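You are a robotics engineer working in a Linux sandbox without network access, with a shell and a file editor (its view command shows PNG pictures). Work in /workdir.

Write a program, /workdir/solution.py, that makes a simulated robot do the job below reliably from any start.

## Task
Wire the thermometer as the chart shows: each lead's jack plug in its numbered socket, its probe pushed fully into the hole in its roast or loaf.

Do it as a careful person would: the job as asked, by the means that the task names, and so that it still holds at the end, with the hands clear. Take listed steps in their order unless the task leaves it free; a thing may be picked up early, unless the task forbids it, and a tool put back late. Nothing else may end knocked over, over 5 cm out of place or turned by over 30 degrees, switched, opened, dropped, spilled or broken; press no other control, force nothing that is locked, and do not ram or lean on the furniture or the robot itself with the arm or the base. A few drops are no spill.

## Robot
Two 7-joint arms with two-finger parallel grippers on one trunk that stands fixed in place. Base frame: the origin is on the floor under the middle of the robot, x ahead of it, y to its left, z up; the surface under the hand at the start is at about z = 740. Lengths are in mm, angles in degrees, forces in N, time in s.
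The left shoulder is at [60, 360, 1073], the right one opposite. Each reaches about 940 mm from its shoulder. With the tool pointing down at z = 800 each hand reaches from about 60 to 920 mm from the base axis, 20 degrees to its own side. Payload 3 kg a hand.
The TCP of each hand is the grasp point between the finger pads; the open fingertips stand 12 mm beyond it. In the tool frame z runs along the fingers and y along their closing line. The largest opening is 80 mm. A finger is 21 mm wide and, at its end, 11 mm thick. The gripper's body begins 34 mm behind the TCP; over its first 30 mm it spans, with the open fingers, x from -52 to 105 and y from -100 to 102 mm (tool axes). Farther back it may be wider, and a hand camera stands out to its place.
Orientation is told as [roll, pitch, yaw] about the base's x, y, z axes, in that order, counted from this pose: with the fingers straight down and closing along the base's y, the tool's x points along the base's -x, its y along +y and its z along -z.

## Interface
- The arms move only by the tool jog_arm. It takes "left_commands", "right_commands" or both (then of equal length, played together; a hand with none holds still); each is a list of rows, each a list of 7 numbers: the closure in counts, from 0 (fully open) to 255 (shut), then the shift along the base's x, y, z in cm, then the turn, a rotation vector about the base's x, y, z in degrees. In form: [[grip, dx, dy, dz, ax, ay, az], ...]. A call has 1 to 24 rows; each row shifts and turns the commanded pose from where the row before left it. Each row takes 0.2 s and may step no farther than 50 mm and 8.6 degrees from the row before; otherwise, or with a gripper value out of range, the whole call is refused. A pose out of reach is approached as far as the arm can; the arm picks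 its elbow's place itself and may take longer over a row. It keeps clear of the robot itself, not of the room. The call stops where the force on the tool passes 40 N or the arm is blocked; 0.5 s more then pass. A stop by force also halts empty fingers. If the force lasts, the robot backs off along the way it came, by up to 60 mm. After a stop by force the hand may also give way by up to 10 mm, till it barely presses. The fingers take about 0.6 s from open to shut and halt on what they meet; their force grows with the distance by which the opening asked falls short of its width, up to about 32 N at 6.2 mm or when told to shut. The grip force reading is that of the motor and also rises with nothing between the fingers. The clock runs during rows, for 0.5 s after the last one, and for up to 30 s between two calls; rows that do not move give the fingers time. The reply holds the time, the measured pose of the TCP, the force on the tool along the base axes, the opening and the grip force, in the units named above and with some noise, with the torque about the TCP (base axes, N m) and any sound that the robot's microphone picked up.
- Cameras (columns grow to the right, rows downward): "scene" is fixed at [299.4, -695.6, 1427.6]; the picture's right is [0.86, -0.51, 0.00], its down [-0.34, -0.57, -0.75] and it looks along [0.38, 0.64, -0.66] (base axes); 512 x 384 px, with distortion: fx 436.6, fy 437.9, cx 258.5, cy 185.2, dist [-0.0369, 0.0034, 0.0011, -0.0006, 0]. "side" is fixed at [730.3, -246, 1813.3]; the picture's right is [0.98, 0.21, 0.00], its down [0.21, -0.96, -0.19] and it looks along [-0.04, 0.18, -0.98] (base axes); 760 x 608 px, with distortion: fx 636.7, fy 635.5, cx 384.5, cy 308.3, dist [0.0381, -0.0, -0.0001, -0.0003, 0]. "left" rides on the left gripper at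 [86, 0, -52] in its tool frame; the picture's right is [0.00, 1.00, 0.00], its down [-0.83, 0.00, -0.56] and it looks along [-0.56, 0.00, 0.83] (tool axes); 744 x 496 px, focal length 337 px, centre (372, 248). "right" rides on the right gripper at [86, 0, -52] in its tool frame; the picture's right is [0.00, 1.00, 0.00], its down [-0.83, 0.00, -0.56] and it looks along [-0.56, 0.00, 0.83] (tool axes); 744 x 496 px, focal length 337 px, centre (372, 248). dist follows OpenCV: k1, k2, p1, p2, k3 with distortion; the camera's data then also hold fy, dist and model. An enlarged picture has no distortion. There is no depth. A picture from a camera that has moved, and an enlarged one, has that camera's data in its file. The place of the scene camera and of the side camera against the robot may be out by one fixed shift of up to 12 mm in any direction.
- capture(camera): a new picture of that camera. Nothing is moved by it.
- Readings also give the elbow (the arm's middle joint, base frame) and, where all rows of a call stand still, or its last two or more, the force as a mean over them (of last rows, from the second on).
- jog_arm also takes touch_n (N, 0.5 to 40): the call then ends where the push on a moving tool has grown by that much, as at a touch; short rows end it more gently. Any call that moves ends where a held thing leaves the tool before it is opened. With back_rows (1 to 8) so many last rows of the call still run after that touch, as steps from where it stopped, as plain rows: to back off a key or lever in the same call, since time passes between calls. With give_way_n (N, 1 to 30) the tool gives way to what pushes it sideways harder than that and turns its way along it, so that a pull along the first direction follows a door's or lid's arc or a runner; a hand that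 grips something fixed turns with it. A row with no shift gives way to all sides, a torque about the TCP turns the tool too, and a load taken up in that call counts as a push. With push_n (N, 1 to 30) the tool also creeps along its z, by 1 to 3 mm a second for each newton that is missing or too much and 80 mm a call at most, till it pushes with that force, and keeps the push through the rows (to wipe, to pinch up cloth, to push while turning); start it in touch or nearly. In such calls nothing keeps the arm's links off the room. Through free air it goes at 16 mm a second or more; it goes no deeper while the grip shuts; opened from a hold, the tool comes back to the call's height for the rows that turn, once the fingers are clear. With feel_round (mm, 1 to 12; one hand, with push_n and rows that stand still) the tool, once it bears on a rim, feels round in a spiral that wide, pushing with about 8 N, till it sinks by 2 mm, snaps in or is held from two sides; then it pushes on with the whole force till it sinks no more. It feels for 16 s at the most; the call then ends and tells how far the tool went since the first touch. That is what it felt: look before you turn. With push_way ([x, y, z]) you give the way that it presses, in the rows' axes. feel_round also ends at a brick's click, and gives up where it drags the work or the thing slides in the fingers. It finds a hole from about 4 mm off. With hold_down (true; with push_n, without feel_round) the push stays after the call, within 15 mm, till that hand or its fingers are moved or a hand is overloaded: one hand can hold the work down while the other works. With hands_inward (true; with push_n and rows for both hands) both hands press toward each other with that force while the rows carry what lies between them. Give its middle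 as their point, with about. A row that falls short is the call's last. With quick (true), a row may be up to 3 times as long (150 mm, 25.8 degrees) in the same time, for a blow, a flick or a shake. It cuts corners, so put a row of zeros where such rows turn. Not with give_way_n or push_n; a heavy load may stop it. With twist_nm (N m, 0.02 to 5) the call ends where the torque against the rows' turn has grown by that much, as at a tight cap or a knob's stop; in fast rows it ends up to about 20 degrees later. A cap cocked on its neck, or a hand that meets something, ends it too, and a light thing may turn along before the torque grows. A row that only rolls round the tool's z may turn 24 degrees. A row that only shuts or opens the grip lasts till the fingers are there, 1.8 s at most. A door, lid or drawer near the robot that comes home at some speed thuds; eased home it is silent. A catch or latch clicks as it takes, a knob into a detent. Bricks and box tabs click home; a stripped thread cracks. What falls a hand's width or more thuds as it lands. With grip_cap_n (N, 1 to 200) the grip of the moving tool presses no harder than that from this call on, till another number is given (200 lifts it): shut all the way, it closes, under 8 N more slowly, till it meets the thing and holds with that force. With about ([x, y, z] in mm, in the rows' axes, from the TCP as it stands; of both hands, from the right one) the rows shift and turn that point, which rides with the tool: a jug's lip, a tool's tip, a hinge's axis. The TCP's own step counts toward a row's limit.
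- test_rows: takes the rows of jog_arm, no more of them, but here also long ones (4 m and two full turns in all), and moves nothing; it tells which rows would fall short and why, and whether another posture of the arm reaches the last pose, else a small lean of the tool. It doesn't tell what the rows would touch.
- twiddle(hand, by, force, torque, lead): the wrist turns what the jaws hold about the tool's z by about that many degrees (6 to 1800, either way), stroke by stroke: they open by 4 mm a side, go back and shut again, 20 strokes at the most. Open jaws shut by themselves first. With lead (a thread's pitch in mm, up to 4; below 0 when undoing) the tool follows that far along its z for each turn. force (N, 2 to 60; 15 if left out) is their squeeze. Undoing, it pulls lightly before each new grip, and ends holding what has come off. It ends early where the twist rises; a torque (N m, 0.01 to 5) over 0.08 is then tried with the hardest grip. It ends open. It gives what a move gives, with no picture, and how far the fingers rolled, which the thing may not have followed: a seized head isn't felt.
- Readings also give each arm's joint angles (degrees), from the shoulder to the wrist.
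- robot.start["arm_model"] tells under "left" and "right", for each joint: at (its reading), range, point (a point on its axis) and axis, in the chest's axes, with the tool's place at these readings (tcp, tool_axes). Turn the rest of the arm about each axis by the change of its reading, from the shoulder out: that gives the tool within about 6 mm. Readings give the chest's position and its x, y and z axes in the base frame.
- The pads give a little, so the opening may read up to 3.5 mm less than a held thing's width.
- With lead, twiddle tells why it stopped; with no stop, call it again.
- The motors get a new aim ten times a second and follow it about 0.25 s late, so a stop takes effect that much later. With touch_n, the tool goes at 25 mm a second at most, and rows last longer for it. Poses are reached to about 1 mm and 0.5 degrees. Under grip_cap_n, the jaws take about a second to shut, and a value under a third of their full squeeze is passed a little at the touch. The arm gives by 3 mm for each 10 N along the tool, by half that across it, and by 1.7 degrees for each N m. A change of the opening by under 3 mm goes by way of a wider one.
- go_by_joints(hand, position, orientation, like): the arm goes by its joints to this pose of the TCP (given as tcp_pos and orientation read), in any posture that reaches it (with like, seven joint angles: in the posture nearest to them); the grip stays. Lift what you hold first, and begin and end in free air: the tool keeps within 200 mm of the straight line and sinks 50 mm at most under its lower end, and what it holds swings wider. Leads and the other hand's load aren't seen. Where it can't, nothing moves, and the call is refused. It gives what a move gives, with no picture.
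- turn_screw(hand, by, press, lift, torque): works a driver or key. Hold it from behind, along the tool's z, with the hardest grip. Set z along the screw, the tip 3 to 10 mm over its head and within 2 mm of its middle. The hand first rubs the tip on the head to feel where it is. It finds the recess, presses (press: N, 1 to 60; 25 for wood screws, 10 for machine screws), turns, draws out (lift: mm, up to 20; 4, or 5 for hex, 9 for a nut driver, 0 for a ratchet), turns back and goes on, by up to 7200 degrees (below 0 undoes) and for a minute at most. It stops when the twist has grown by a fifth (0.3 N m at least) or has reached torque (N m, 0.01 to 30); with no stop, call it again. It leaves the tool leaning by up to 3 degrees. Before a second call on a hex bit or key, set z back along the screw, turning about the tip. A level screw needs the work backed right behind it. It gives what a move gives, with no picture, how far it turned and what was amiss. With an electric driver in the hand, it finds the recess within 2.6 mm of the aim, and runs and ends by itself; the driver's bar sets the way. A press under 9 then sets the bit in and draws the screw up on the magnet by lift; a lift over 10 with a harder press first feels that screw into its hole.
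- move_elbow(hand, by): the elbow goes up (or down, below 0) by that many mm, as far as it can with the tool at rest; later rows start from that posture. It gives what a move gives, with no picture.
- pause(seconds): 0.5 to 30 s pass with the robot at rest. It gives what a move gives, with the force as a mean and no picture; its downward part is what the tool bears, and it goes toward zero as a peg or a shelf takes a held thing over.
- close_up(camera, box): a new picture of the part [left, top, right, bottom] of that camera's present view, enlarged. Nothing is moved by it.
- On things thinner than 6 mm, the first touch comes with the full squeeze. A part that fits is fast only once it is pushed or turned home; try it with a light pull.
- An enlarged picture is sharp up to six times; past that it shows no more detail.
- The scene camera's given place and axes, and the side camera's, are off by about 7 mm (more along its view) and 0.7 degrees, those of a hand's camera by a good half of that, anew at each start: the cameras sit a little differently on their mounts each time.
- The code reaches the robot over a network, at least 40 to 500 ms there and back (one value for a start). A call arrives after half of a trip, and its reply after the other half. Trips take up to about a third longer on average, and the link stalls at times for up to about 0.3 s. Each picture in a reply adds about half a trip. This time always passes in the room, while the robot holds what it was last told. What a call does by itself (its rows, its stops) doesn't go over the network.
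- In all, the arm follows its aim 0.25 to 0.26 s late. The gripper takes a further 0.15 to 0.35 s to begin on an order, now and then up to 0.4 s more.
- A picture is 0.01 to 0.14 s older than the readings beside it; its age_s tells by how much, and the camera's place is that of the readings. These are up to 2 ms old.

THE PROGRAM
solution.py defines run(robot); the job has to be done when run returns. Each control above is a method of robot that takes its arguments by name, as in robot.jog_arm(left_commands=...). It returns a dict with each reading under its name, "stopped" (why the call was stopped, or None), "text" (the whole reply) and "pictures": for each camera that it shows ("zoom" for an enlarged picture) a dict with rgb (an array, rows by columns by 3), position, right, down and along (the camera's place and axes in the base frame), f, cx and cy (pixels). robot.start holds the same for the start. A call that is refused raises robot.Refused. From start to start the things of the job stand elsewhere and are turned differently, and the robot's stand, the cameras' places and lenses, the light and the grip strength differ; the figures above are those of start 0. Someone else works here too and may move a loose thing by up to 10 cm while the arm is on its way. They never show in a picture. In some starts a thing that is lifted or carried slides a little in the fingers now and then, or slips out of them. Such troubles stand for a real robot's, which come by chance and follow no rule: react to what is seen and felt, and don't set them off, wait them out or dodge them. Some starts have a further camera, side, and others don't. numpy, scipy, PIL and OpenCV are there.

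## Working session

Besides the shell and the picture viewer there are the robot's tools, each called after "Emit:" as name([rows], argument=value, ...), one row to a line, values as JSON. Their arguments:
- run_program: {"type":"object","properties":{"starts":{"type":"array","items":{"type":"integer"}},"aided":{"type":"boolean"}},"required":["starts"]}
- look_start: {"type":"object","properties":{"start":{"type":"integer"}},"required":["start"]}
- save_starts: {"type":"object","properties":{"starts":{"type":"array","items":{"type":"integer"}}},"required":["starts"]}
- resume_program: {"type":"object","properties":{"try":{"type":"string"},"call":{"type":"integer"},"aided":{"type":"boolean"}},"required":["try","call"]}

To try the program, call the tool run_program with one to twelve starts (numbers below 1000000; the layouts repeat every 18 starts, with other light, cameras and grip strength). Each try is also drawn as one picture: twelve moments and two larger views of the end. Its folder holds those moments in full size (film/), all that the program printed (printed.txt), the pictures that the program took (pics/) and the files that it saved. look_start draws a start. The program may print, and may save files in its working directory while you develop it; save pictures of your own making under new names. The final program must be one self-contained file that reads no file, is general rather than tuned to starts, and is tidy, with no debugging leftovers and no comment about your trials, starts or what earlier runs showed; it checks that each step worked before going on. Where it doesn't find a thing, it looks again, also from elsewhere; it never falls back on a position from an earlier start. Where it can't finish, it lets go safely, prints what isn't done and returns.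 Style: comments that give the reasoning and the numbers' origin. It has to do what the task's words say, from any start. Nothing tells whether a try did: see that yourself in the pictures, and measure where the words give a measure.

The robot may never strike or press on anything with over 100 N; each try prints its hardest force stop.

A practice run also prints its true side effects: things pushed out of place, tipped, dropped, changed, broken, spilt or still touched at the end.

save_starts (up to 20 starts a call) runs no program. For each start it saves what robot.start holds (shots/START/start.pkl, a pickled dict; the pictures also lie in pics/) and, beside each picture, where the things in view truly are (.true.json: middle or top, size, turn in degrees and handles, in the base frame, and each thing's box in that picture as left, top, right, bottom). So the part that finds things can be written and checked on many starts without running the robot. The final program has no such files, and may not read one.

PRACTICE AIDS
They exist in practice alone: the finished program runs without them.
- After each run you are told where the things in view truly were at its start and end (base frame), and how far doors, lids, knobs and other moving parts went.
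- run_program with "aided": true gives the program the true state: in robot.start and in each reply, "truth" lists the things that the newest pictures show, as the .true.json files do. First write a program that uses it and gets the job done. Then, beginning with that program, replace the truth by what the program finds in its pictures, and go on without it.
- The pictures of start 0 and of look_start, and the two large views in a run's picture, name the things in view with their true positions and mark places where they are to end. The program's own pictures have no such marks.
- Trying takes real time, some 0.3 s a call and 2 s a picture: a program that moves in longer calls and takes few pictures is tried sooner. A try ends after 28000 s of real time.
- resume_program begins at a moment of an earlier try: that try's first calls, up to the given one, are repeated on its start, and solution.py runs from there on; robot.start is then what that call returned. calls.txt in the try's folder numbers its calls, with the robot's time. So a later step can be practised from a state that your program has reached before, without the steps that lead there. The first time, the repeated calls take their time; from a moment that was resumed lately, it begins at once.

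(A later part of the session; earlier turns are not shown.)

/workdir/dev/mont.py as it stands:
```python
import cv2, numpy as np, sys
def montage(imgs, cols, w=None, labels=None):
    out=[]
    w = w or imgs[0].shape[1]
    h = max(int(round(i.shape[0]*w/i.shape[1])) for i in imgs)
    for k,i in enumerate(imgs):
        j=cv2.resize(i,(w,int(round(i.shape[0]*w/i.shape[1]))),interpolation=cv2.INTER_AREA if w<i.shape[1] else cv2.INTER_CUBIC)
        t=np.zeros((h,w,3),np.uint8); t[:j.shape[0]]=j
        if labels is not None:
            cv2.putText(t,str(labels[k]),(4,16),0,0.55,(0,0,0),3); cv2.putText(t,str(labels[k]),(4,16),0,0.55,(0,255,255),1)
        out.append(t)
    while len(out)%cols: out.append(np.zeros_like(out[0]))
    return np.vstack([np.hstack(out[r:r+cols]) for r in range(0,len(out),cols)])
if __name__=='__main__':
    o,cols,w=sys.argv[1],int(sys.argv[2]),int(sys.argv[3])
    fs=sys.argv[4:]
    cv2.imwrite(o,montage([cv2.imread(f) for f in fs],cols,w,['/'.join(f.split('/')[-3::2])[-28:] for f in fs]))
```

```bash
cd /workdir && cat dev/src/d_ends.py dev/src/e_robot.py
```

```text
# ------------------------------------------------------------------- the ends of a lead

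class Shape:
    """A lead's end: an eight-sided coloured body with a metal point ahead and a black boot
    behind.  The sizes were measured in the pictures."""

    def __init__(self, name, body, radius, point):
        self.name, self.body, self.radius, self.point = name, body, radius, point

        def sections(sides, *radii):
            angles = np.arange(sides) * 2 * np.pi / sides
            return np.array([(x, r * np.cos(a), r * np.sin(a)) for x, r in radii for a in angles])

        # Corners about the body's middle, x toward the point.
        self.corners = sections(8, (-body / 2, radius), (body / 2, radius))
        self.boot = sections(16, (-body / 2, 3.97), (-body / 2 - 8, 2.6))
        self.lying = TABLE + radius - 0.3       # height of the axis on the table


PLUG = Shape("plug", body=28, radius=6.32, point=14)
PROBE = Shape("probe", body=44, radius=7.33, point=48)


class End:
    """A plug or a probe at a pose: `at` is the middle of its body."""

    def __init__(self, colour, shape, at, axes):
        self.colour, self.shape, self.at, self.axes = colour, shape, np.array(at, float), axes

    def __str__(self):
        return f"{self.colour} {self.shape.name}"

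    @property
    def key(self):
        return self.colour, self.shape

    @property
    def way(self):
        return self.axes[:, 0]

    @property
    def yaw(self):
        return heading(self.way)

    @property
    def nose_up(self):
        return np.degrees(np.arcsin(self.way[2]))

    @property
    def tip(self):
        return self.at + self.way * (self.shape.body / 2 + self.shape.point)

    def place(self, local):
        return self.at + local @ self.axes.T

    def distance(self, points):
        """From its outline to points, seen from above; zero on or under it."""
        half = self.shape.body / 2
        ahead, left, _ = np.moveaxis((points - self.at) @ frame(self.yaw), -1, 0)
        return np.min([np.hypot(np.clip(ahead, rear, front) - ahead, np.maximum(np.abs(left) - radius, 0))
                       for rear, front, radius in ((-half, half, self.shape.radius), (-half - 8, 0, 3.5),
                                                   (0, half + self.shape.point, 2))], 0)

    def spine(self):
        """Points along its axis, from the boot to the point."""
        half = self.shape.body / 2
        return self.place(grid(np.arange(-half - 8, half + self.shape.point + 1, 4), [0], [0]))

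    def posed(self, at, axes):
        return End(self.colour, self.shape, at, axes)

    def out_of(self, origin, axes):
        """A pose told in a frame (the tool's), now told in the base frame."""
        return self.posed(origin + axes @ self.at, axes @ self.axes)

    def into(self, origin, axes):
        return self.posed((self.at - origin) @ axes, axes.T @ self.axes)


def blackness(rgb):
    return np.clip((115 - rgb.max(2).astype(np.float32)) / 50, 0, 1)


def fit_end(view, end, spread, reach, hidden):
    """Fit the outlines of an end's body and boot to a picture.

    `spread`: how far `end` may be out (ahead, left, up in mm; heading, nose up in degrees);
    `reach`: mm to search across the line of sight.  Returns the end and the fit's quality."""
    scale = view.scale(end.at)
    coloured = blur(tint(view.rgb, end.colour), 0.7)
    black = blur(blackness(view.rgb), 0.7) * (1 - coloured)
    layers = np.dstack([coloured, black])
    shades = blur(np.log(view.rgb + 20.0), 0.7)
    level = frame(end.yaw)

    def moved(x):
        rotation = turn(UP * x[3]) @ turn(-level[:, 1] * x[4])
        return end.posed(end.at + level @ x[:3], rotation @ end.axes @ turn([x[5], 0, 0]))

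    def silhouette(x):
        """Points of both outlines in the end's own frame, with normals and the part's number."""
        there, parts = moved(x), []
        for label, corners in enumerate((end.shape.corners, end.shape.boot)):
            uv = view.project(there.place(corners)).astype(np.float32)
            hull = cv2.convexHull(uv, returnPoints=False)[:, 0]
            for a, b in zip(hull, np.roll(hull, -1)):
                side = uv[b] - uv[a]
                count = int(np.linalg.norm(side) / scale + 0.5)     # a point to the mm
                for share in (np.arange(count) + 0.5) / max(count, 1):
                    parts.append(np.r_[corners[a] + share * (corners[b] - corners[a]), side[1], -side[0], label])
        parts = np.array(parts)
        points, normals, labels = parts[:, :3], unit(parts[:, 3:5]), parts[:, 5].astype(int)
        uv = view.project(there.place(points))
        # The nearer part covers the other's outline, and the cable covers both.
        boot_nearer = (view.eye - there.place(end.shape.boot[0])) @ there.way < 0
        cable = np.array([(x - end.shape.body / 2, y, z) for x in (-7, -18) for y in (-2, 2) for z in (-2, 2)])
        keep = np.ones(len(uv), bool)
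        for cover, covered in ((end.shape.boot, labels == 0), (cable, labels >= 0)) if boot_nearer else (
                (end.shape.corners, labels == 1), (cable, labels == 1)):
            hull = cv2.convexHull(view.project(there.place(cover)).astype(np.float32))
            keep &= ~covered | [cv2.pointPolygonTest(hull, (float(u), float(v)), False) < 0 for u, v in uv]
        return points[keep], normals[keep], labels[keep]

    def in_sight(uv):
        return view.shows(uv, 2) & (sample(hidden, uv) == 0)

    def pick(values, labels):
        """Each outline point's own layer: colour for the body, black for the boot."""
        return np.where(labels == 0, values[..., 0], values[..., 1])

    # Slide the outline over the picture first: the edge fit only finds its way from near by.
    points, normals, labels = silhouette(np.zeros(6))
    sight = unit(end.at - view.eye)
    across = unit(np.cross(sight, view.axes[:, 1]))
    steps = np.linspace(-reach, reach, 2 * int(min(reach / 0.5, 30)) + 1)
    slides = np.array(list(itertools.product(steps, steps))) @ [across, np.cross(sight, across)]
    uv = view.project(end.place(points) + slides[:, None])
    inner, outer = (uv + normals * max(1.5, scale) * s for s in (-1, 1))
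    fill = pick(sample(layers, inner), labels) * in_sight(inner)
    spill = pick(sample(layers, outer), labels) * in_sight(outer)
    start = np.r_[slides[((fill - spill) @ np.where(labels == 0, 1, 0.5)).argmax()] @ level, 0, 0, 0]

    def outline(x):
        points, normals, labels = silhouette(x)
        keep = in_sight(view.project(moved(x).place(points)) + normals * 0.4 * scale)
        return lambda p: view.project(moved(p).place(points[keep])), normals[keep], labels[keep]

    def strength(uv, labels):
        """A change of shade counts where the part's colour ends."""
        layer = pick(sample(layers, uv), labels[:, None])
        layer = np.pad(layer, ((0, 0), (2, 2)), mode="edge")
        change = np.linalg.norm(np.diff(sample(shades, uv), axis=1), axis=2)
        return np.clip(layer[:, :-5] - layer[:, 5:], 0, 1) * change / 0.1

    reaches = [max(2.0, k * scale) for k in (2.0, 1.5, 1.0, 0.7, 0.4, 0.4)]
    x, quality = fit_edges(outline, strength, start, np.r_[spread, 20.0], reaches)
    return moved(x), quality


# ------------------------------------------------------------------ room for the hand

class Block:
    """An upright box on the table that the hand must keep off: `ahead` is its range along
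    the target's heading, `half` its half width."""

    def __init__(self, name, target, ahead, half, top):
        self.name, self.axes, self.top = name, target.axes, top
        self.middle = np.r_[target.at[:2], TABLE] + self.axes[:, 0] * np.mean(ahead)
        self.half = np.array([np.ptp(ahead) / 2, half, top - TABLE])

    def distance(self, points):
        """Of the nearest point; below zero where one is inside."""
        out = np.abs((points - self.middle) @ self.axes) - self.half
        return (np.linalg.norm(np.maximum(out, 0), axis=1) + np.minimum(out.max(1), 0)).min()

    def corners(self):
        return self.middle + np.array(list(itertools.product((-1, 1), (-1, 1), (0, 1)))) * self.half @ self.axes.T


def box_points(*ranges):
    return np.array(list(itertools.product(*(np.linspace(a, b, int((b - a) / 11) + 2) for a, b in ranges))))


# The gripper in the tool frame, found by touching the table with it at many tilts: the wide
# body, a narrow housing that stands out opposite the camera, and the camera.
GRIPPER = np.concatenate([box_points((-24, 24), (-102, 102), (-100, -34)),
                          box_points((-52.5, -24), (-20, 20), (-100, -45)),
                          box_points((76, 98), (-25, 25), (-80, -44))])


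def clearance(tcp, tool, opening, blocks):
    """The least distance between the hand at this pose and the blocks."""
    finger = np.concatenate(FINGER + [(FINGER[1] + FINGER[1][::-1]) / 2]) + [0, opening / 2, 0]
    points = tcp + np.concatenate([GRIPPER, finger, finger * [1, -1, 1]]) @ tool.T
    return min(block.distance(points) for block in blocks)


# ------------------------------------------------------------- the table seen from above

class Survey:
    """The table in front of the roasts, from one picture by each hand."""

    def __init__(self, views, blocks, seated):
        self.views, self.maps = views, []
        for view in views:
            hidden = finger_mask(view, 80)
            for block in blocks:        # the foods have the leads' colours too
                fill_hull(hidden, view.project(block.corners()))
            maps = {colour: tint(view.rgb, colour) * (1 - hidden) for colour in COLOURS}
            for end in seated:
                body = np.zeros_like(hidden)
                fill_hull(body, view.project(end.place(end.shape.corners * [1.2, 1.5, 1.5])))
                maps[end.colour] *= 1 - body
            # The wood's hue varies by 0.15; floor, board and tins differ from it by 0.3 or more.
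            hue = blur(np.dstack(ratios(view.rgb)), 1)
            under = grid(np.arange(540, 700, 10), view.eye[1] + np.arange(-150, 150, 10), [TABLE])
            other = np.linalg.norm(hue - np.median(sample(hue, view.project(under)), 0), axis=2) > 0.22
            self.maps.append(dict(maps, hidden=hidden, black=blackness(view.rgb) * (1 - hidden),
                                  covered=(other * (1 - hidden)).astype(np.float32)))

    def nearest(self, points):
        return np.argmin([np.abs(points[..., 1] - view.eye[1]) for view in self.views], 0)

    def at(self, name, points):
        """A map's values (a lead's colour, or "covered": not bare wood) at points."""
        uv = [view.project(points) for view in self.views]
        return np.choose(self.nearest(points), [np.where(view.shows(at), sample(maps[name], at), name == "covered")
                                                for maps, view, at in zip(self.maps, self.views, uv)])

    def foreign(self, colour, points):
        """Whether other leads lie at these points, 0 to 1."""
        return np.max([self.at(other, points) for other in COLOURS if other != colour], 0)

    def trace(self, end):
        """[(point, heading)] every 10 mm along the cable behind an end, as far as it shows."""
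        at, yaw = end.place(np.array([-end.shape.body / 2 - 8, 0, 0])), end.yaw + 180
        at[2], found, misses = TABLE + 3, [], 0
        bends = np.arange(-40, 41, 5)
        while misses < 3 and len(found) < 20:       # another cable may cross it
            ways = np.array([frame(yaw + bend)[:, 0] for bend in bends])
            share = self.at(end.colour, at + ways[:, None] * np.arange(4, 17, 2)[:, None]).mean(1)
            best = (share - 0.003 * np.abs(bends)).argmax()
            at, yaw = at + 10 * ways[best], yaw + bends[best]
            misses = 0 if share[best] > 0.45 else misses + 1
            if not misses:
                found.append((at, yaw))
        return found

    def guesses(self, colour, shape):
        """[(score, end)]: the best places for this end, best first."""
        sides = [view.eye[1] for view in self.views]
        xs, ys = np.arange(440, 860, 2.0), np.arange(min(sides) - 340, max(sides) + 340, 2.0)
        places = np.stack(np.meshgrid(xs, ys, [shape.lying], indexing="ij"), -1)[:, :, 0]
        flat = self.at(colour, places)
        # Wider than a cable (3.8 mm), yet no large patch such as a board, and with wood near it.
        places = places[(cv2.blur(flat, (5, 5)) > 0.55) & (cv2.blur(flat, (19, 19)) < 0.6)
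                        & (cv2.blur(self.at("covered", places), (35, 35)) < 0.7)]
        half, r = shape.body / 2, shape.radius
        parts = [grid(np.linspace(2 - half, half - 2, 9), (-0.55 * r, 0, 0.55 * r), [0]),   # the body
                 grid(np.linspace(-half, half, 7), (-r - 3.5, r + 3.5), [0]),               # beside it
                 grid([half + 3, half + 6, -half - 3], (-4, 4), (-r, r)),                   # past its ends
                 grid([-half - 3, -half - 5, -half - 7], [0], [0]),                         # the boot
                 grid([-half - 13, -half - 18], (-3, -1, 1, 3), [-2])]                      # the cable
        cuts = np.cumsum([len(part) for part in parts])[:-1]
        found = []
        for k, view in enumerate(self.views):
            own = places[self.nearest(places) == k]
            for yaw in range(0, 360 * bool(len(own)), 8):
                uv = view.project(own[:, None] + np.concatenate(parts) @ frame(yaw).T)
                body, beside, past, boot, cable = np.split(sample(self.maps[k][colour], uv), cuts, axis=1)
                boot = (sample(self.maps[k]["black"], uv[:, cuts[2]:cuts[3]]) * (1 - boot)).max(1)
                # Seen aslant, either the top or the bottom rim of an end face lengthens the body.
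                past = past.reshape(len(own), -1, 2).min(2).mean(1)
                score = (2 * body.mean(1) - 1 - 0.5 * beside.mean(1) - past
                         + 0.3 * boot + 0.2 * cable.reshape(len(own), 2, -1).max(2).mean(1))
                found += [(score[i], own[i], yaw) for i in np.argsort(-score)[:40] if score[i] > 0.3]
        best = []
        for score, at, yaw in sorted(found, key=lambda f: -f[0]):
            if len(best) < 3 and all(np.linalg.norm(at - other.at) > 25 for _, other in best):
                best.append((score, End(colour, shape, at, frame(yaw))))
        return best

    def find(self, colour, shapes, doubted):
        """The loose ends of one lead; one that can't be seen is left out.  `doubted` are
        earlier finds that a close look did not bear out."""
        def worth(choice):
            ends = [end for _, end in choice if end]
            clash = len(ends) == 2 and np.linalg.norm(ends[0].at - ends[1].at) < 16
            doubts = sum(end.key == other.key and np.linalg.norm(end.at - other.at) < 15
                         for end in ends for other in doubted)
            return sum(score for score, _ in choice) - 9 * clash - 0.3 * doubts

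        options = [self.guesses(colour, shape) + [(0.4, None)] for shape in shapes]
        ends = []
        for _, end in max(itertools.product(*options), key=worth):
            if end:
                k = self.nearest(end.at)
                ends.append(fit_end(self.views[k], end, (3, 3, 1, 5, 3), 1, self.maps[k]["hidden"])[0])
        return ends


# ----------------------------------------------------------------------------- the robot

def tool_pose(yaw, lean, roll=0.0):
    """The tool's axes with the fingers leaning ahead by `lean` toward the heading `yaw`,
    rolled about that heading.  The camera then looks along the heading from behind."""
    return frame(yaw, 0, roll) @ frame(0, lean) @ FINGERS_DOWN


class Hand:
    """One arm with its gripper and camera."""

    def __init__(self, robot, name, latest):
        self.robot, self.name, self.latest = robot, name, latest
        self.mount = np.zeros(6)
        self.grip = self.counts(self.opening)
        self.heard = ""             # the sounds since this was last emptied

    def read(self, *keys):
        """The first of these readings that the last reply gave."""
        return next(self.latest[f"{self.name}_{key}"] for key in keys if f"{self.name}_{key}" in self.latest)

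    @property
    def tcp(self):
        return np.array(self.read("tcp_pos"), float)

    @property
    def tool(self):
        return Rotation.from_euler("xyz", self.read("orientation"), degrees=True).as_matrix() @ FINGERS_DOWN

    @property
    def opening(self):
        return float(self.read("gripper_width"))

    @staticmethod
    def counts(opening):
        return int(np.clip(round(255 * (1 - opening / 80)), 0, 255))

    def play(self, steps, **options):
        """Send steps [dx, dy, dz (mm), turn (degrees)]; the reply of the last call."""
        rows = [[self.grip, *(float(v) / 10 for v in s[:3]), *map(float, s[3:])] for s in steps]
        for first in range(0, len(rows), 24):
            try:
                reply = self.robot.jog_arm(**{self.name + "_commands": rows[first:first + 24]}, **options)
            except self.robot.Refused as refusal:
                raise Trouble(f"a move was refused ({refusal})")
            self.latest.pop(f"{self.name}_mean force", None)
            self.latest.update(reply)
            self.heard += str(reply.get("heard") or "")
            if "left the tool" in (reply["stopped"] or ""):
                raise Trouble("it slipped out of the fingers")
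            if reply["stopped"]:
                break
        return reply

    def shift(self, by, rotation=(0, 0, 0), step=45.0, settle=0, **options):
        """A straight move from where the hand is.  Long moves ease in and out, since the
        arm lags behind its aim and would otherwise still be swinging at the end."""
        whole = np.r_[by, rotation].astype(float)
        rows = max(np.linalg.norm(whole[:3]) / step, np.linalg.norm(whole[3:]) / min(8.0, step / 3), 1e-6)
        if rows <= 1 or step < 5:
            shares = np.ones(int(np.ceil(rows)))
        else:
            shares = np.r_[0.5, np.ones(int(np.ceil(rows - 1))), 0.5, 0.2]
        steps = np.outer(shares / shares.sum(), whole)
        return self.play(list(steps) + [np.zeros(6)] * settle, **options)

    def go(self, position, tool=None, **options):
        rotation = (0, 0, 0) if tool is None else turn_between(self.tool, tool)
        return self.shift(position - self.tcp, rotation, **options)

    def open_to(self, opening, **options):
        self.grip = self.counts(opening)
        return self.play([np.zeros(6)] * 2, **options)

    def picture(self, box=None):
        if box is None:
            reply = self.robot.capture(camera=self.name)
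        else:
            reply = self.robot.close_up(camera=self.name, box=[int(round(v)) for v in box])
        self.heard += str(reply.get("heard") or "")
        return next(iter(reply["pictures"].values()))

    def look(self, box=None):
        return View(self.picture(box), self.mount)

    def look_at(self, point, width):
        """An enlarged picture, `width` pixels of the whole one wide, about a point."""
        local = ((point - self.tcp) @ self.tool - CAMERA_AT - self.mount[:3]) @ CAMERA_AXES
        size = np.array([width, width * PICTURE[1] / PICTURE[0]])
        corner = np.clip(PICTURE / 2 + FOCAL * local[:2] / local[2] - size / 2, 0, PICTURE - size)
        return self.look([*corner, *(corner + size)])

    def aim_camera(self, eye, lean):
        tool = tool_pose(0, lean)
        self.go(np.array(eye, float) - tool @ CAMERA_AT, tool, settle=1)

    def force(self):
        """The force on the tool, as a mean over rows that stand still."""
        self.play([np.zeros(6)] * 4)
        return np.array(self.read("mean force", "wrist_force"), float)

    def reaches(self, poses):
        """Whether the arm can go through these poses from where it is."""
        path = [(self.tcp, self.tool)] + poses
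        rows = [[self.grip, *map(float, (b - a) / 10), *map(float, turn_between(ra, rb))]
                for (a, ra), (b, rb) in zip(path, path[1:])]
        try:
            reply = self.robot.test_rows(**{self.name + "_commands": rows})
        except self.robot.Refused:
            return False
        return f"{self.name} hand would fall short" not in reply
```

```bash
cd /workdir && cat dev/src/f_skills.py
```

```text
# -------------------------------------------------------------------------- taking an end

# How an end is held: from above and behind, the fingers leaning toward the point so that
# the camera sees along it.  `lean`: as far as the camera stays off the table (plug), or
# less, so that the needle shows beyond the handle (probe).  `back`: the TCP's place behind
# the body's middle, which leaves the housing short of the face that the end goes into.
# `held`: the opening read with it in the grip (the pads give by about 1.5 mm).
GRIPS = {PLUG: dict(lean=22, back=10, held=(9.3, 12.2)), PROBE: dict(lean=16, back=12, held=(11.3, 14.2))}
FINGERTIPS_DOWN = TABLE + 15    # the TCP's height when the leaning fingertips meet the table
CARRY = TABLE + 75              # above the seated ends (55), low enough to drag the lead little
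ABOVE_ALL = TABLE + 160         # the fingertips clear the thermometer (128)
RAKE_TOOL = tool_pose(0, 23)    # leaning so, the housing stands only 31 mm ahead of the TCP


def open_for(shape):
    """3.5 mm of play on each side: more would only gather the cables that lie beside it."""
    return 2 * shape.radius + 6.5


def grasp_pose(end):
    """The TCP and the tool's axes for a lying end, fingertips on the table."""
    grip = GRIPS[end.shape]
    tcp = end.at - frame(end.yaw)[:, 0] * grip["back"]
    return np.r_[tcp[:2], FINGERTIPS_DOWN], tool_pose(end.yaw, grip["lean"])


def lower(hand, position, tool=None, touch=6):
    """A guarded move near things, where nothing is expected in the way."""
    if hand.go(position, tool, step=5, settle=2, touch_n=touch)["stopped"]:
        raise Trouble("the hand met something on its way")


def touch_down(hand, depth):
    """Down till the hand bears on something, at most `depth`; the height reached."""
    hand.shift(-UP * depth, step=1.2, touch_n=3)
    return hand.tcp[2]


def grasp(hand, end, cable_near):
    """Close the fingers on a lying end; its likely pose in the tool frame."""
    shape = end.shape
    hand.grip = hand.counts(open_for(shape))
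    tcp, tool = grasp_pose(end)
    hand.go(np.r_[tcp[:2], ABOVE_ALL], tool)
    lower(hand, tcp + UP * 45)

    # Close in on it by its own picture: it may have been moved, and the arm is only good to 2 mm.
    for height, reach, spread in ((14, 14, (5, 6, 1.5, 6, 4)),) + ((14, 4, (2, 3, 1.5, 3, 3)),) * 4:
        view = hand.look_at(end.at, 330)
        end, quality = fit_end(view, end, spread, reach, finger_mask(view, hand.opening))
        if quality < 0.4:
            raise Trouble("it is not where it was seen")
        tcp, tool = grasp_pose(end)
        off, twist = tcp + UP * height - view.tcp, turn_between(view.tool, tool)
        ahead, left, up = off @ frame(end.yaw)
        if abs(ahead) < 2 and abs(left) < 1.2 and abs(up) < 5 and abs(twist[2]) < 3:
            break
        if hand.shift(off, twist, step=5, settle=2, touch_n=6)["stopped"]:
            raise Trouble("the hand met something above it")

    # A fingertip may come to rest on a cable (3.8 mm) and still grip well.  On the bare table
    # it is lifted to about that height beside a cable, so that it closes over it, not round it.
    above = touch_down(hand, height + 5) - FINGERTIPS_DOWN
    if above > 6.5:
        raise Trouble("a finger landed on something")
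    if above < 1.5:
        hand.shift(UP * ((2.5 if cable_near else 1) - above))
    held = end.into(hand.tcp, hand.tool)
    hand.open_to(0)
    low, high = GRIPS[shape]["held"]
    if not low < hand.opening < high:
        raise Trouble(f"the fingers closed to {hand.opening:.1f} mm")
    # Closing has centred it between the pads and turned it along them.
    way = unit(held.way * [1, 0, 1])
    return held.posed(held.at * [1, 0, 1], along_pads(way))


def along_pads(way):
    """Axes in the tool frame with x along `way` and y along the closing line."""
    up = unit(np.cross(way, [0, 1, 0]))
    return np.column_stack([way, np.cross(up, way), up])


def see_held(hand, held):
    """The held end's pose in the tool frame, measured anew, and the picture."""
    if hand.opening < GRIPS[held.shape]["held"][0] - 2:
        raise Trouble("it is no longer in the fingers")
    view = hand.look_at(held.out_of(hand.tcp, hand.tool).place(np.array([8.0, 0, 0])), 300)
    hidden = finger_mask(view, hand.opening)
    best, quality = None, 0
    # It may have slid along the pads or tipped between them since it was last seen.
    for slide, tip in ((0, 0), (0, 9), (0, -9), (6, 0), (-6, 0), (0, 20), (0, -20), (6, 12), (6, -12)):
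        guess = held.posed(held.at + held.way * slide, turn([0, tip, 0]) @ held.axes).out_of(view.tcp, view.tool)
        fitted, score = fit_end(view, guess, (4, 1.5, 3, 2, 8), 4, hidden)
        if score > quality:
            best, quality = fitted, score
        if quality > 0.7:
            break
    if quality < 0.45:
        raise Trouble("it can't be made out in the fingers")
    return best.into(view.tcp, view.tool), view


def carry(hand, position, tool):
    """A move with an end in the hand.  It stops before a caught lead can drag anything far."""
    if hand.go(position, tool, step=20, touch_n=8)["stopped"]:
        raise Trouble("it caught on something while it was carried")


def put_back(hand, trail):
    """Undo a failed attempt: out of the mouth, back through the poses of `trail`, and down
    onto the table where the end was taken."""
    try:
        position, tool = trail[-1]
        way = unit(tool[:, 2] * [1, 1, 0] - tool[:, 0] * [1, 1, 0])
        if len(trail) > 2:
            hand.shift(-way * max(0, (hand.tcp - position) @ way), step=5, touch_n=12)
        for position, tool in trail[:0:-1]:
            carry(hand, position, tool)
    except Trouble:
        pass                        # then it is laid down where the hand is
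    hand.go(np.r_[hand.tcp[:2], trail[0][0][2] + 2], step=4, touch_n=4)


def rake(hand, start, distance):
    """Draw what lies under the shut fingertips toward the robot."""
    hand.grip = hand.counts(1.5)
    hand.go(np.r_[start[:2], ABOVE_ALL], RAKE_TOOL)
    lower(hand, start + UP * 16)
    if touch_down(hand, 21) > FINGERTIPS_DOWN + 14:
        raise Trouble("the fingers landed on something")
    hand.shift([-distance, 0, 0], step=4, push_n=2, push_way=[0, 0, -1])
    hand.shift([4, 0, 30], step=15)


# -------------------------------------------------------------------------- putting it in

def holding_pose(held, target, gap, roll):
    """The TCP and tool axes that put the held end in line, its point `gap` short of the mouth."""
    tool = frame(target.yaw, 0, roll) @ along_pads(held.way).T
    return target.at - target.axes[:, 0] * gap - tool @ held.tip, tool


def pad_centre(held):
    """The point of the held end's axis that lies midway between the pads' edges."""
    return held.at - held.way * held.at[0] / held.way[0]


def tipped(held, angle):
    """The held end after the hand has leant back by `angle` about the pads."""
    centre, rotation = pad_centre(held), turn([0, angle, 0])
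    return held.posed(centre + rotation @ (held.at - centre), rotation @ held.axes)


class Insertion:
    """Brings a held end into its socket or hole, watching both in one picture: whatever is
    wrong with the camera's pose then shifts them alike."""

    def __init__(self, hand, held, target, roll, offsets):
        self.hand, self.held, self.target, self.roll, self.offsets = hand, held, target, roll, offsets
        self.way = target.axes[:, 0]
        self.rest = hand.force()
        hand.heard = ""

    def depth(self):
        return self.hand.tcp @ self.way

    def measure(self, reach):
        """The mouth as seen from the point (ahead, left, up) and the turn still to make,
        or None if the mouth does not show."""
        hand = self.hand
        self.held, view = see_held(hand, self.held)
        end = self.held.out_of(view.tcp, view.tool)
        hidden = finger_mask(view, hand.opening)
        fill_hull(hidden, view.project(end.place(end.shape.corners)))
        if end.shape is PLUG:
            hidden |= sum(tint(view.rgb, colour) for colour in COLOURS) > 0.8     # cables, seated plugs
            circles = (self.offsets, RING_RADIUS, True)
        else:
            bare = min(end.shape.body / 2 + end.shape.point, (self.target.at - end.at) @ self.way)
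            fill_hull(hidden, view.project(end.place(grid((0, bare), (-1.8, 1.8), (-1.5, 1.5)))))
            circles = ([0], HOLE_RADIUS, False)
        seen, quality = fit_circles(view, self.target, *circles, (0.5, 5, 5, 0.1), reach, hidden)
        if quality < 0.5:
            return None
        self.target = seen
        tool = holding_pose(self.held, seen, 0, self.roll)[1]
        return (seen.at - end.tip) @ seen.axes, turn_between(view.tool, tool)

    def line_up(self, gap, below, within, reach=3):
        """Set the point `gap` before the mouth and `below` it; the gap reached."""
        misses = 0
        for _ in range(9):
            seen = self.measure(reach)
            if seen is None:        # the end itself may cover it: look over it from lower down
                misses, reach = misses + 1, 14
                if misses > 2:
                    raise TargetLost("its place is not where it was seen")
                self.hand.shift(-3 * (self.way + UP), step=2, settle=2, touch_n=4)
                continue
            off, twist = seen[0] - [gap, 0, below], seen[1]
            twisted = np.linalg.norm(twist) > 1.5
            if np.hypot(*off[1:]) < within and abs(off[0]) < 2 and not twisted:
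                return gap + off[0]
            off[0] *= abs(off[0]) > 1
            twist *= twisted
            lever = self.hand.tool @ self.held.tip
            self.hand.shift(self.target.axes @ off + lever - turn(twist) @ lever, twist,
                            step=2, settle=2, touch_n=4)
            within *= 1.15          # the joints' play may keep it hunting
        raise Trouble("it could not be lined up")

    def feel(self, distance):
        """Creep ahead; whether something was touched.  The stop comes 0.25 s late and the arm
        gives 1 mm for 2.3 N: at 3.5 mm a second the push stays under the 7 N that would
        slide the thermometer."""
        return bool(self.hand.shift(self.way * distance, step=0.7, touch_n=2.5)["stopped"])

    def touching_face(self):
        """The point is on the face: take its depth over into the target, and return the hand's."""
        tip = self.hand.tcp + self.hand.tool @ self.held.tip
        self.target = Target(self.target.at + self.way * ((tip - self.target.at) @ self.way), self.target.yaw)
        return self.depth()

    def make_room(self, top):
        """The hand's housing may meet the face (which reaches up to `top`) before the end is
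        home.  Then, with the point holding the end in line, the grip is eased and the hand
        leans back about the pads."""
        hand, face = self.hand, [Block("face", self.target, (0, 50), 60, top)]

        def room(angle):
            pose = holding_pose(tipped(self.held, angle), self.target, -self.held.shape.point, self.roll)
            return clearance(*pose, hand.opening, face)

        angle = next((a for a in range(0, 31, 2) if room(a) > 5), None)
        if angle is None:
            raise Trouble("it is held too near its point")
        if angle:
            about = hand.tool @ pad_centre(self.held)
            try:
                hand.play([np.zeros(6)] * 4, grip_cap_n=2)
                hand.play([np.r_[0, 0, 0, -hand.tool[:, 1]]] * angle + [np.zeros(6)] * 2, about=about.tolist())
            finally:
                hand.play([np.zeros(6)] * 4, grip_cap_n=200)
            self.held = tipped(self.held, angle)

    def push_home(self, travel, stride):
        """Push on till the snap is heard, for `travel` at most.  Between strides the hand
        gives way to side loads, which would add friction and slide the work."""
        hand, start, shoved = self.hand, self.depth(), 0
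        while self.depth() - start < travel and shoved < 16:
            reply = hand.play([np.r_[self.way * stride / 4, 0, 0, 0]] * 4 + [np.zeros(6)] * 4)
            load = np.array(hand.read("mean force", "wrist_force")) - self.rest
            side = load - self.way * (load @ self.way)
            if "snap" not in hand.heard and np.linalg.norm(side) > 1.5:
                reply = hand.shift(np.clip(side / 3, -1, 1), settle=1)
            if "snap" in hand.heard:
                return
            if load @ self.way < -14 or reply["stopped"]:
                break
            shoved += stride * (load @ self.way < -7.5)     # from there on a tin or the thermometer slides
        raise Trouble("it did not snap home")

    def plug_in(self):
        hand = self.hand
        # The pin hides behind the body and depth shows poorly from behind, so the face is
        # felt first, on the ring under the mouth.
        self.line_up(14, 4.5, 3, reach=12)
        if not self.feel(self.line_up(7, 4.5, 1.5) + 9):
            raise TargetLost("the thermometer's face was not met")
        face = self.touching_face()
        hand.shift(-3 * self.way, settle=1)
        self.line_up(3, 0, 0.9)
        self.feel(face + 9 - self.depth())
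        # The joints' play shifts the pin by a mm or so at each reversal, as much as the mouth
        # forgives.  After a miss it stays on the ring and is slid over into the mouth.
        for _ in range(6):
            if self.depth() > face + 2.5:
                break
            seen = self.measure(4)
            if seen is None:
                raise Trouble("the socket does not show")
            across = self.target.axes[:, 1:] @ seen[0][1:]
            hand.shift(across + 0.6 * unit(across), step=0.4, settle=3, push_n=2, push_way=self.way.tolist())
            self.feel(max(1, face + 9 - self.depth()))
        else:
            raise Trouble("the pin did not find the socket")
        entered = self.depth() - face
        self.make_room(THERMOMETER_TOP)
        self.push_home(PLUG.point - entered + 9, 2)

    def probe_in(self):
        hand = self.hand
        self.line_up(18, 3, 2, reach=12)
        for _ in range(4):
            gap = self.line_up(7, 0, 0.8)
            face = self.depth() + gap
            # The needle slides in with about 1 N; beside the hole it meets the face at once.
            met = hand.shift(self.way * (gap + 16), step=1.0, touch_n=3)["stopped"]
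            if not met or self.depth() > face + 8:
                # Had it pushed the food along instead, the hole would show beside it.
                seen = self.measure(5)
                if seen is None or np.hypot(*seen[0][1:]) < 2.5:
                    break
            self.touching_face()
            hand.shift(-10 * self.way, step=4, settle=1)
        else:
            raise Trouble("the needle did not find the hole")
        entered = self.depth() - face
        self.make_room(FOOD_TOP)
        # The food may slide up to 20 mm, till it meets the back of its tin.
        self.push_home(PROBE.point - entered + 26, 5)
```

```bash
cd /workdir && cat dev/src/g_plan.py dev/dbg.py dev/build.sh dev/xb.sh dev/lg.sh dev/show.py dev/L.py dev/truth.py
```

```text
# ------------------------------------------------------------------------------- the job

class Wiring:
    """Looks at the table, takes the end that is easiest to get, seats it, and looks again."""

    def __init__(self, robot):
        self.robot = robot
        latest = dict(robot.start)
        self.hands = {name: Hand(robot, name, latest) for name in HANDS}
        self.middle = 0.0           # y of the thermometer
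        self.chart = self.sockets = None
        self.holes, self.tins = {}, {}
        self.seated = {}            # (colour, shape): the end as it was left
        self.failures = {(colour, shape): 0 for colour in COLOURS for shape in (PLUG, PROBE)}

    # ---- looking

    def park(self, hand):
        """Up and aside, where the open hand's camera sees its half of the table from above."""
        hand.grip = 0
        hand.aim_camera([570, self.middle + 280 * SIDE[hand.name], TABLE + 330], -12)

    def calibrate_cameras(self):
        for hand in self.hands.values():
            for _ in range(3):
                if hand.opening < 79:
                    hand.open_to(80)
                hand.mount, quality = calibrate(hand.picture([130, 200, 614, 496]), hand.opening)
                if quality > 0.6:
                    break
                self.park(hand)
            else:
                raise Trouble(f"the {hand.name} camera does not show its fingers")

    def search(self, hand, eyes, lean, find, what):
        """Look from one place after another till `find` makes something of the picture."""
        for eye in eyes:
            hand.aim_camera(eye, lean)
            found = find()
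            if found is not None:
                return found
        raise Trouble(f"{what} was not found")

    def locate_sockets(self):
        hand = self.hands["left" if self.middle > -40 else "right"]
        for shifts in ((0, 120, -120, 240, -240), (0, 20, -20)):    # find it, then face it squarely
            self.sockets = self.search(hand, [(540, self.middle + y, TABLE + 190) for y in shifts], 15,
                                       lambda: find_thermometer(hand.look(), 80), "the thermometer")
            squarely = abs(self.sockets.at[1] - self.middle) < 60
            self.middle = self.sockets.at[1]
            if squarely:
                break
        return hand

    def locate_holes(self):
        pairs = []
        for name, hand in self.hands.items():
            side = SIDE[name]       # a tin stands on each side of the thermometer
            eyes = [(x, self.middle + side * y, TABLE + z)
                    for x, y, z in ((540, 265, 190), (560, 230, 160), (560, 330, 170), (600, 280, 220), (480, 280, 190))]

            def find():
                return pair_holes([hole for hole in find_holes(hand.look())
                                   if (hole[0][1] - self.middle) * side > 90])

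            pairs += self.search(hand, eyes, 15, find, f"the food on the {name}")
            self.park(hand)
        names, _ = name_foods([colour for _, colour in pairs], FOOD_FACES)
        self.holes = {name: hole for name, (hole, _) in zip(names, pairs)}
        self.tins = [Target((a.at + b.at) / 2, a.yaw) for (a, _), (b, _) in (pairs[:2], pairs[2:])]

    def look_round(self):
        self.calibrate_cameras()
        for hand in self.hands.values():
            self.park(hand)
        hand = self.locate_sockets()
        eyes = [(x, self.middle + y, TABLE + z) for x, y, z in ((600, 0, 440), (640, 70, 400), (620, -70, 470))]
        boxes = itertools.cycle(([120, 0, 624, 336], None))
        self.chart = self.search(hand, [eye for eye in eyes for _ in range(2)], 32,
                                 lambda: read_chart(hand.look(next(boxes))), "the chart")
        self.park(hand)
        self.locate_holes()

    def socket_number(self, colour):
        return [c for c, _ in self.chart].index(colour)

    def target(self, colour, shape):
        if shape is PROBE:
            return self.holes[dict(self.chart)[colour]]
        offset = SOCKET_OFFSETS[self.socket_number(colour)]
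        return Target(self.sockets.at + self.sockets.axes[:, 1] * offset, self.sockets.yaw)

    def blocks(self, but=None):
        """What stands up from the table.  The sizes were measured in the pictures."""
        blocks = [Block("thermometer", self.sockets, (0, 100), 85, THERMOMETER_TOP)]
        blocks += [Block(name, hole, (0, 175), 55, FOOD_TOP) for name, hole in self.holes.items()]
        blocks += [Block("tin", tin, (-17, 190), 145, TABLE + 18) for tin in self.tins]
        blocks += [Block("end", Target(end.at, end.yaw), (-end.shape.body / 2 - 16, end.shape.body / 2),
                         end.shape.radius, end.at[2] + end.shape.radius) for end in self.seated.values()]
        return [block for block in blocks if block.name != but]

    def survey(self):
        """The table and the loose ends on it."""
        views = [hand.look() for hand in self.hands.values()]
        survey = Survey(views, self.blocks())
        loose = []
        for colour in COLOURS:
            shapes = [shape for shape in (PLUG, PROBE) if (colour, shape) not in self.seated]
            loose += survey.find(colour, shapes) if shapes else []
        return survey, loose

    # ---- choosing

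    @staticmethod
    def clutter(end, survey, loose):
        """What lies in the way of gripping an end: the shares of the fingertips' landing
        places that cables cover, of the end itself that they cross, and whether another
        end lies under a fingertip."""
        r, half, level = end.shape.radius, end.shape.body / 2, frame(end.yaw)
        base = np.r_[end.at[:2], TABLE + 2]
        along = np.arange(-9, 13.0) - GRIPS[end.shape]["back"] + 3
        across = np.arange(r + 1.5, r + 18)
        landing = base + grid(along, np.r_[across, -across], [0]) @ level.T
        over = end.at + grid(np.arange(-half - 25, half + end.shape.point), (-1, 1), [0]) @ level.T
        cables = np.max([survey.colour_at(colour, landing) for colour in COLOURS if colour != end.colour], 0)
        crossing = np.max([survey.colour_at(colour, over) for colour in COLOURS if colour != end.colour], 0)
        blocked = False
        for other in loose:
            if (other.colour, other.shape) != (end.colour, end.shape):
                x, y, _ = ((landing - other.at) @ frame(other.yaw)).T
                length = other.shape.body / 2
                blocked |= ((np.abs(x) < length + 2) & (np.abs(y) < other.shape.radius - 1)).any()
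                blocked |= ((x > 0) & (x < length + other.shape.point) & (np.abs(y) < 1)).any()
        return cables.mean(), crossing.mean(), blocked

    def rake_plan(self, end):
        """Where to land behind an end that lies too near the tins for the hand's wide body,
        and how far to draw it; None if it can be gripped where it is."""
        blocks = self.blocks()
        tcp, tool = grasp_pose(end)
        need = next((d for d in range(0, 200, 4) if clearance(tcp - [d, 0, 0], tool, 20, blocks) > 4), 200)
        if need == 0:
            return None
        # The fingertips' rear edge is 9 mm behind the TCP at the height of a body.
        spots = [end.at + [end.shape.radius + 11, 0, 0],
                 end.at - end.way * (end.shape.body / 2 + 16) + [12, 0, 0],
                 end.at - end.way * (end.shape.body / 2 + 16) + [7, 0, 0]]
        spots = [np.r_[spot[:2], FINGERTIPS_DOWN] for spot in spots]
        start = max(spots, key=lambda spot: min(clearance(spot, RAKE_TOOL, 0, blocks), 3))
        return start, start[0] - end.at[0] - 12 + need + 12

    def choose(self, survey, loose):
        """The next end to take, its rake plan, and whether a cable lies beside it."""
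        options = []
        for end in loose:
            if end.shape is PROBE and (end.colour, PLUG) not in self.seated:
                continue        # the task names the plug first
            cables, crossing, blocked = self.clutter(end, survey, loose)
            plan = self.rake_plan(end)
            # Plugs lie where the seated leads' loops will fall, so they go first; likewise
            # the probes for the inner foods, whose loops stay clear of the outer probes.
            outward = abs(self.target(end.colour, end.shape).at[1] - self.middle)
            cost = (outward / 200 + 6 * cables + 25 * crossing + 10 * blocked + 2.5 * (plan is not None)
                    + 2 * self.failures[end.colour, end.shape])
            options.append((cost, end, plan, cables > 0.01))
        return min(options, key=lambda option: option[0])[1:] if options else None

    def hands_for(self, y):
        return [self.hands[name] for name in (HANDS if y > self.middle else HANDS[::-1])]

    def rolls(self, held, target):
        """Rolls about the end's axis, best first: the hand's wide body has to pass the
        neighbours that stand farther forward than the target."""
        own = "thermometer" if held.shape is PLUG else dict(self.chart)[held.colour]
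        blocks = self.blocks(but=own)

        def room(roll):
            poses = [holding_pose(held, target, gap, roll) for gap in (10, -held.shape.point - 3)]
            return min(clearance(tcp, tool, 20, blocks) for tcp, tool in poses)

        rolls = sorted(range(-30, 31, 10), key=abs)
        rooms = {roll: room(roll) for roll in rolls}
        return sorted((roll for roll in rolls if rooms[roll] > min(1, max(rooms.values()) - 1)),
                      key=lambda roll: -min(rooms[roll], 7))

    def carry_path(self, start, held, target, roll):
        """Poses from above the place of picking to before the target.  The hand turns only
        where its body (radius 112) is clear of all that stands."""
        front = min([self.sockets.at[0] - 8] + [hole.at[0] - 10 for hole in self.holes.values()])
        tcp, tool = holding_pose(held, target, 30, roll)
        back = np.r_[min(start[0][0], front - 120), start[0][1], CARRY]
        before = tcp - target.axes[:, 0] * max(0, tcp[0] - (front - 120))
        return [(back, start[1]), (np.r_[before[:2], CARRY], tool), (tcp - UP * 4, tool)]

    # ---- doing

    def seat(self, end, cable_near):
        target = self.target(end.colour, end.shape)
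        tcp, tool = grasp_pose(end)
        expected = end.posed(end.at, frame(end.yaw)).into(tcp, tool)
        approach = [(np.r_[tcp[:2], ABOVE_ALL], tool), (tcp, tool)]
        for hand, roll in itertools.product(self.hands_for(end.at[1]), self.rolls(expected, target)):
            home = holding_pose(expected, target, -end.shape.point - 8, roll)
            if hand.reaches(approach + self.carry_path((tcp, tool), expected, target, roll) + [home]):
                break
        else:
            raise Trouble("no hand reaches both it and its place")
        self.busy = hand
        held = grasp(hand, end, cable_near)
        trail = [(hand.tcp, hand.tool), (np.r_[hand.tcp[:2], CARRY], hand.tool)]
        try:
            carry(hand, *trail[1])
            held = see_held(hand, held)[0]
            for pose in self.carry_path(trail[1], held, target, roll):
                carry(hand, *pose)
                trail.append(pose)
            offsets = SOCKET_OFFSETS - SOCKET_OFFSETS[self.socket_number(end.colour)]
            insertion = Insertion(hand, held, target, roll, offsets)
            if end.shape is PLUG:
                insertion.plug_in()
            else:
                insertion.probe_in()
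        except Trouble:
            if hand.opening > GRIPS[end.shape]["held"][0] - 2:
                put_back(hand, trail)
            raise
        mouth = insertion.target
        self.seated[end.colour, end.shape] = end.posed(mouth.at - mouth.axes[:, 0] * end.shape.body / 2, mouth.axes)
        hand.open_to(open_for(end.shape) + 2)
        hand.shift(UP * 40 - mouth.axes[:, 0] * 20, step=15)

    def withdraw(self, hand):
        if 4 < hand.opening < 16:
            hand.open_to(21)
        hand.shift([-10, 0, max(0, ABOVE_ALL - hand.tcp[2])], step=25)
        self.park(hand)

    def work(self):
        self.look_round()
        for _ in range(30):
            if len(self.seated) == 8:
                return
            survey, loose = self.survey()
            choice = self.choose(survey, loose)
            if choice is None:
                raise Trouble("an end is not to be seen")
            end, plan, cable_near = choice
            self.busy = None
            try:
                if plan:
                    self.busy = self.hands_for(end.at[1])[0]
                    rake(self.busy, *plan)
                else:
                    self.seat(end, cable_near)
            except Trouble as trouble:
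                print(f"{end}: {trouble}")
                self.failures[end.colour, end.shape] += 1
            if self.busy:
                self.withdraw(self.busy)


def run(robot):
    job = Wiring(robot)
    try:
        job.work()
    except Trouble as trouble:
        print("Stopped:", trouble)
    missing = [f"{colour} {shape.name}" for colour, shape in job.failures if (colour, shape) not in job.seated]
    print("Not done: " + ", ".join(missing) if missing else "All four leads are wired.")


# ================= development harness (not part of the final file) =================
import pickle as _pk, traceback as _tb, sys as _sys
np.set_printoptions(precision=1, suppress=True, linewidth=200)
_LOG=[]; _PICS=[]; _TRUTH={}; _N=[0]; _STATE={}
import re as _re
def _log(*a): _LOG.append(_re.sub(r' +',' ',f"[{_N[0]}] "+" ".join(str(x) for x in a)).replace('[ ','[').replace('. ',' ').replace('.]',']'))
def _caller(k=2):
    names=[f.name for f in _tb.extract_stack()[:-k] if f.name not in('<module>','run','_run','work','w','<lambda>','_run_code','run_path','_run_module_code','_run_module_as_main')]
    return ">".join([n for n in names if n not in ('shift','play','go','seat','look','look_at')][-2:])
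class _Proxy:
    def __init__(s,r): s._r=r; s.start=r.start; s.Refused=r.Refused
    def __getattr__(s,n):
        f=getattr(s._r,n)
        def w(**k):
            r=f(**k); _N[0]+=1
            for t in r.get('truth') or []: _TRUTH[t['name']]=t
            if n=='jog_arm':
                h='left' if 'left_commands' in k else 'right'; rows=np.array(k[h+'_commands']); o={a:(np.round(b,1).tolist()) for a,b in k.items() if 'commands' not in a}
                key=_STATE.get('key'); t=_TRUTH.get(key) if 'truth' in r else None
                _log(_caller(),h[0],len(rows),'g',int(rows[0,0]),rows[:,1:4].sum(0)*10,rows[:,4:].sum(0).round().astype(int) if np.abs(rows[:,4:]).sum()>0.5 else '',' '.join(f'{a[:5]}={b}' for a,b in o.items() if a not in('push_way','about')),'->',np.array(r[h+'_tcp_pos']),np.round(r[h+'_orientation']).astype(int),'F',np.array(r.get(h+'_mean force') or r[h+'_wrist_force']),'w',r[h+'_gripper_width'],(r['stopped'] or '').replace('stopped in ','').replace(' (right hand): the force on the tool','').replace(' (left hand): the force on the tool','')[:48],r.get('heard') or '',
                     *[f"{a}: {b}"[:150] for a,b in r.items() if 'reach' in a],*(['T',np.array(t['centre']).astype(int),t['tilt']] if t else []))
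            if n=='test_rows': _log('test',[(a[:5],b[:120]) for a,b in r.items() if 'short' in a])
            return r
        return w
def _keep(view,tag):
    for p in _PICS[-3:]:
        if p['view'] is view: return p
    _PICS.append(dict(view=view,n=_N[0],tag=tag,lines=[])); return _PICS[-1]
_View=View.__init__
def _vi(s,picture,mount):
    _View(s,picture,mount); _keep(s,_caller(2)); 
View.__init__=_vi
_fe=fit_end
def fit_end(view,end,spread,reach,hidden):
    e,q=_fe(view,end,spread,reach,hidden); p=_keep(view,'')
    for c in (e.shape.corners,e.shape.boot): p['lines'].append(cv2.convexHull(view.project(e.place(c)).astype(np.float32))[:,0])
    p['lines'].append(view.project(e.tip)+np.array([[-2,0],[0,2],[2,0],[0,-2]]))
    p.setdefault('fits',[]).append((end.colour,end.shape.name,end.at,end.axes,spread,reach,q))
    t=_TRUTH.get(e.colour+(' jack plug' if e.shape is PLUG else ' probe')); h=e.into(view.tcp,view.tool)
    if 'find' not in _caller(1): _log('  fit',e,e.at,'yaw %.1f up %.1f q %.2f'%(e.yaw,e.nose_up,q),'tool',h.at,'lean %.1f'%np.degrees(np.arcsin(h.way[2])),*(['err',(e.at+e.way*(3 if e.shape is PLUG else 20)-t['centre'])@frame(e.yaw),t['tilt']] if t else []))
    return e,q
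_fc=fit_marks
def fit_marks(view,target,marks,*a):
    t,q,n=_fc(view,target,marks,*a); p=_keep(view,'')
    for k in range(0,len(marks)-59,60): p['lines'].append(view.project(t.at+marks[k:k+60,0]@t.axes.T))
    _log('  circ',t.at,'yaw %.1f q %.2f n %d'%(t.yaw,q,n)); return t,q,n
def _wrap(cls,name,f):
    g=getattr(cls,name)
    def w(s,*a,**k):
        r=g(s,*a,**k); f(s,r,*a); return r
    setattr(cls,name,w)
def _chosen(s,r,survey,loose):
    _log('LOOSE',*[f"{e} {e.at[:2].round()} {e.yaw:.0f} "+'%.2f %.2f %d;'%s.clutter(e,survey,loose) for e in loose])
    if r: _STATE['key']=r[0].colour+(' jack plug' if r[0].shape is PLUG else ' probe'); _log('CHOOSE',r[0],r[0].at,'%.0f'%r[0].yaw,'rake %s %.0f'%tuple(r[1]) if r[1] else '',r[2])
_wrap(Wiring,'choose',_chosen)
_wrap(Insertion,'measure',lambda s,r,*a:r and _log('  off',r[0],'twist',r[1]))
_wrap(Wiring,'look_round',lambda s,r:_log('CHART',s.chart,[(h.mount) for h in s.hands.values()],{n:(h.at,round(h.yaw,1)) for n,h in s.holes.items()}))
_print=print
def print(*a): _log('PRINT',*a); _print(f"[{_N[0]}]",*a)
_run=run
def run(robot):
    try: _run(_Proxy(robot))
    finally:
        open('log.txt','w').write("\n".join(_LOG)+"\n")
        for p in _PICS:
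            v=p.pop('view'); p['jpg']=cv2.imencode('.jpg',v.rgb[:,:,::-1],[cv2.IMWRITE_JPEG_QUALITY,95])[1]; p['cam']={k:x for k,x in v.__dict__.items() if k!='rgb'}
        _pk.dump(_PICS,open('pics.pkl','wb'))
#!/bin/sh
cd /workdir; cat dev/src/*.py > solution.py; [ "$1" = final ] || cat dev/dbg.py >> solution.py; python3 -m py_compile solution.py && wc -l solution.py
#!/bin/sh
# xb.sh FILE: library + experiment (defines run) + harness
cd /workdir; cat dev/src/*.py $1 dev/dbg.py > solution.py; python3 -m py_compile solution.py
#!/bin/bash
# lg.sh RUN a b [width]
d=$(ls -d /workdir/runs/*$1 | tail -1)
awk -F'[][]' -v a=$2 -v b=$3 '($2>=a && $2<=b)' $d/log.txt | cut -c1-${4:-190}
"""show.py RUN 'calls' [cols] [width]: pictures taken at these call numbers (a-b ranges) with overlays"""
import pickle,sys,cv2,glob,numpy as np
sys.path.insert(0,'/workdir/dev')
from mont import montage
ims=[];lab=[]
args=sys.argv[1:]; cols=3; w=620
if args[-1].startswith('c'): cols=int(args.pop()[1:]); w=min(744,1860//cols)
for run,sel in zip(args[::2],args[1::2]):
    P=pickle.load(open(sorted(glob.glob(f'/workdir/runs/*{run}'))[-1]+'/pics.pkl','rb'))
    if sel.startswith('@'): pick=[p for p in P if sel[1:] in p['tag']]
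    else:
        R=[tuple(map(int,(s.split('-')*2)[:2])) for s in sel.split(',')]; pick=[p for p in P if any(a<=p['n']<=b for a,b in R)]
    for p in pick:
        im=cv2.imdecode(p['jpg'],1)
        for l in p['lines']: cv2.polylines(im,[(np.array(l)*16).astype(np.int32)],True,(255,255,0),1,cv2.LINE_AA,4)
        ims.append(im); lab.append(f"{run} {p['n']} {p['tag'][-40:]}")
cv2.imwrite('/workdir/view/a.png',montage(ims[:30],cols,w,lab)); print(len(ims))
import pickle,sys,glob,time
sys.path.insert(0,'/workdir/dev')
from mont import montage
exec(''.join(open(f).read() for f in sorted(glob.glob('/workdir/dev/src/*.py'))))
np.set_printoptions(precision=2,suppress=True,linewidth=170)
def load21(s):
    L,T=pickle.load(open(f'/workdir/runs/021_start{s}/log.pkl','rb'))
    M={h:calibrate(L['cal '+h][1],80)[0] for h in HANDS}
    return {k:View(p,M[h]) for k,(h,p) in L.items()},T
S21=(0,1,3,4,5,6,7,8)
import json,glob,pickle,numpy as np
def truth(i):
    d={}
    for f in glob.glob(f'/workdir/shots/{i}/pics/*.true.json'):
        for t in json.load(open(f))['things']: d[t['name']]=t
    return d
if __name__=='__main__':
  for i in range(18):
    d=truth(i); s=pickle.load(open(f'shots/{i}/start.pkl','rb'))
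    print(i,s['left_tcp_pos'],s['left_orientation'],s['right_tcp_pos'],s['right_orientation'],s['chest position'])
    print('   ',' | '.join(f"{n.split()[0][:4]} {t['centre']} {t['yaw']}".replace('.0','') for n,t in d.items() if 'probe' not in n and 'plug' not in n))
    for c in 'blue yellow green red'.split():
        print('     ',c,' '.join(f"{k} {d[c+' '+k]['centre']} {d[c+' '+k]['yaw']} {d[c+' '+k]['tilt']}".replace('.0','') for k in ('jack plug','probe') if c+' '+k in d))
```

```bash
cd /workdir && ls runs | tail -20 && ls runs/023_start0 && python3 dev/show.py 023_start4 '@survey' c4 && cat runs/023_start4/printed.txt | head -40
```

```text
020_start2
020_start5
020_start6
021_start0
021_start1
021_start2
021_start3
021_start4
021_start5
021_start6
021_start7
021_start8
022_start3
023_start0
023_start1
023_start2
023_start3
023_start4
023_start5
024_start0
calls.txt
film
film.png
log.txt
pics
pics.pkl
printed.txt
solution.py
60
[209] blue plug: it did not snap home
[275] blue plug: it did not snap home
[324] blue plug: it could not be lined up
[359] blue plug: the thermometer's face was not met
[394] blue plug: the thermometer's face was not met
[430] blue plug: the thermometer's face was not met
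[444] green plug: a finger landed on something
[457] red plug: a finger landed on something
[471] green plug: a finger landed on something
[503] blue plug: the thermometer's face was not met
[517] red plug: a finger landed on something
[553] blue plug: the thermometer's face was not met
[567] green plug: a finger landed on something
[580] green plug: a finger landed on something
[619] blue plug: the thermometer's face was not met
[644] red plug: a finger landed on something
[658] red plug: a finger landed on something
[670] green plug: a finger landed on something
[707] blue plug: the thermometer's face was not met
[722] red plug: a finger landed on something
[735] green plug: a finger landed on something
[747] red plug: a finger landed on something
[784] blue plug: its place is not where it was seen
[787] Not done: blue plug, blue probe, green plug, green probe, red plug, red probe
```

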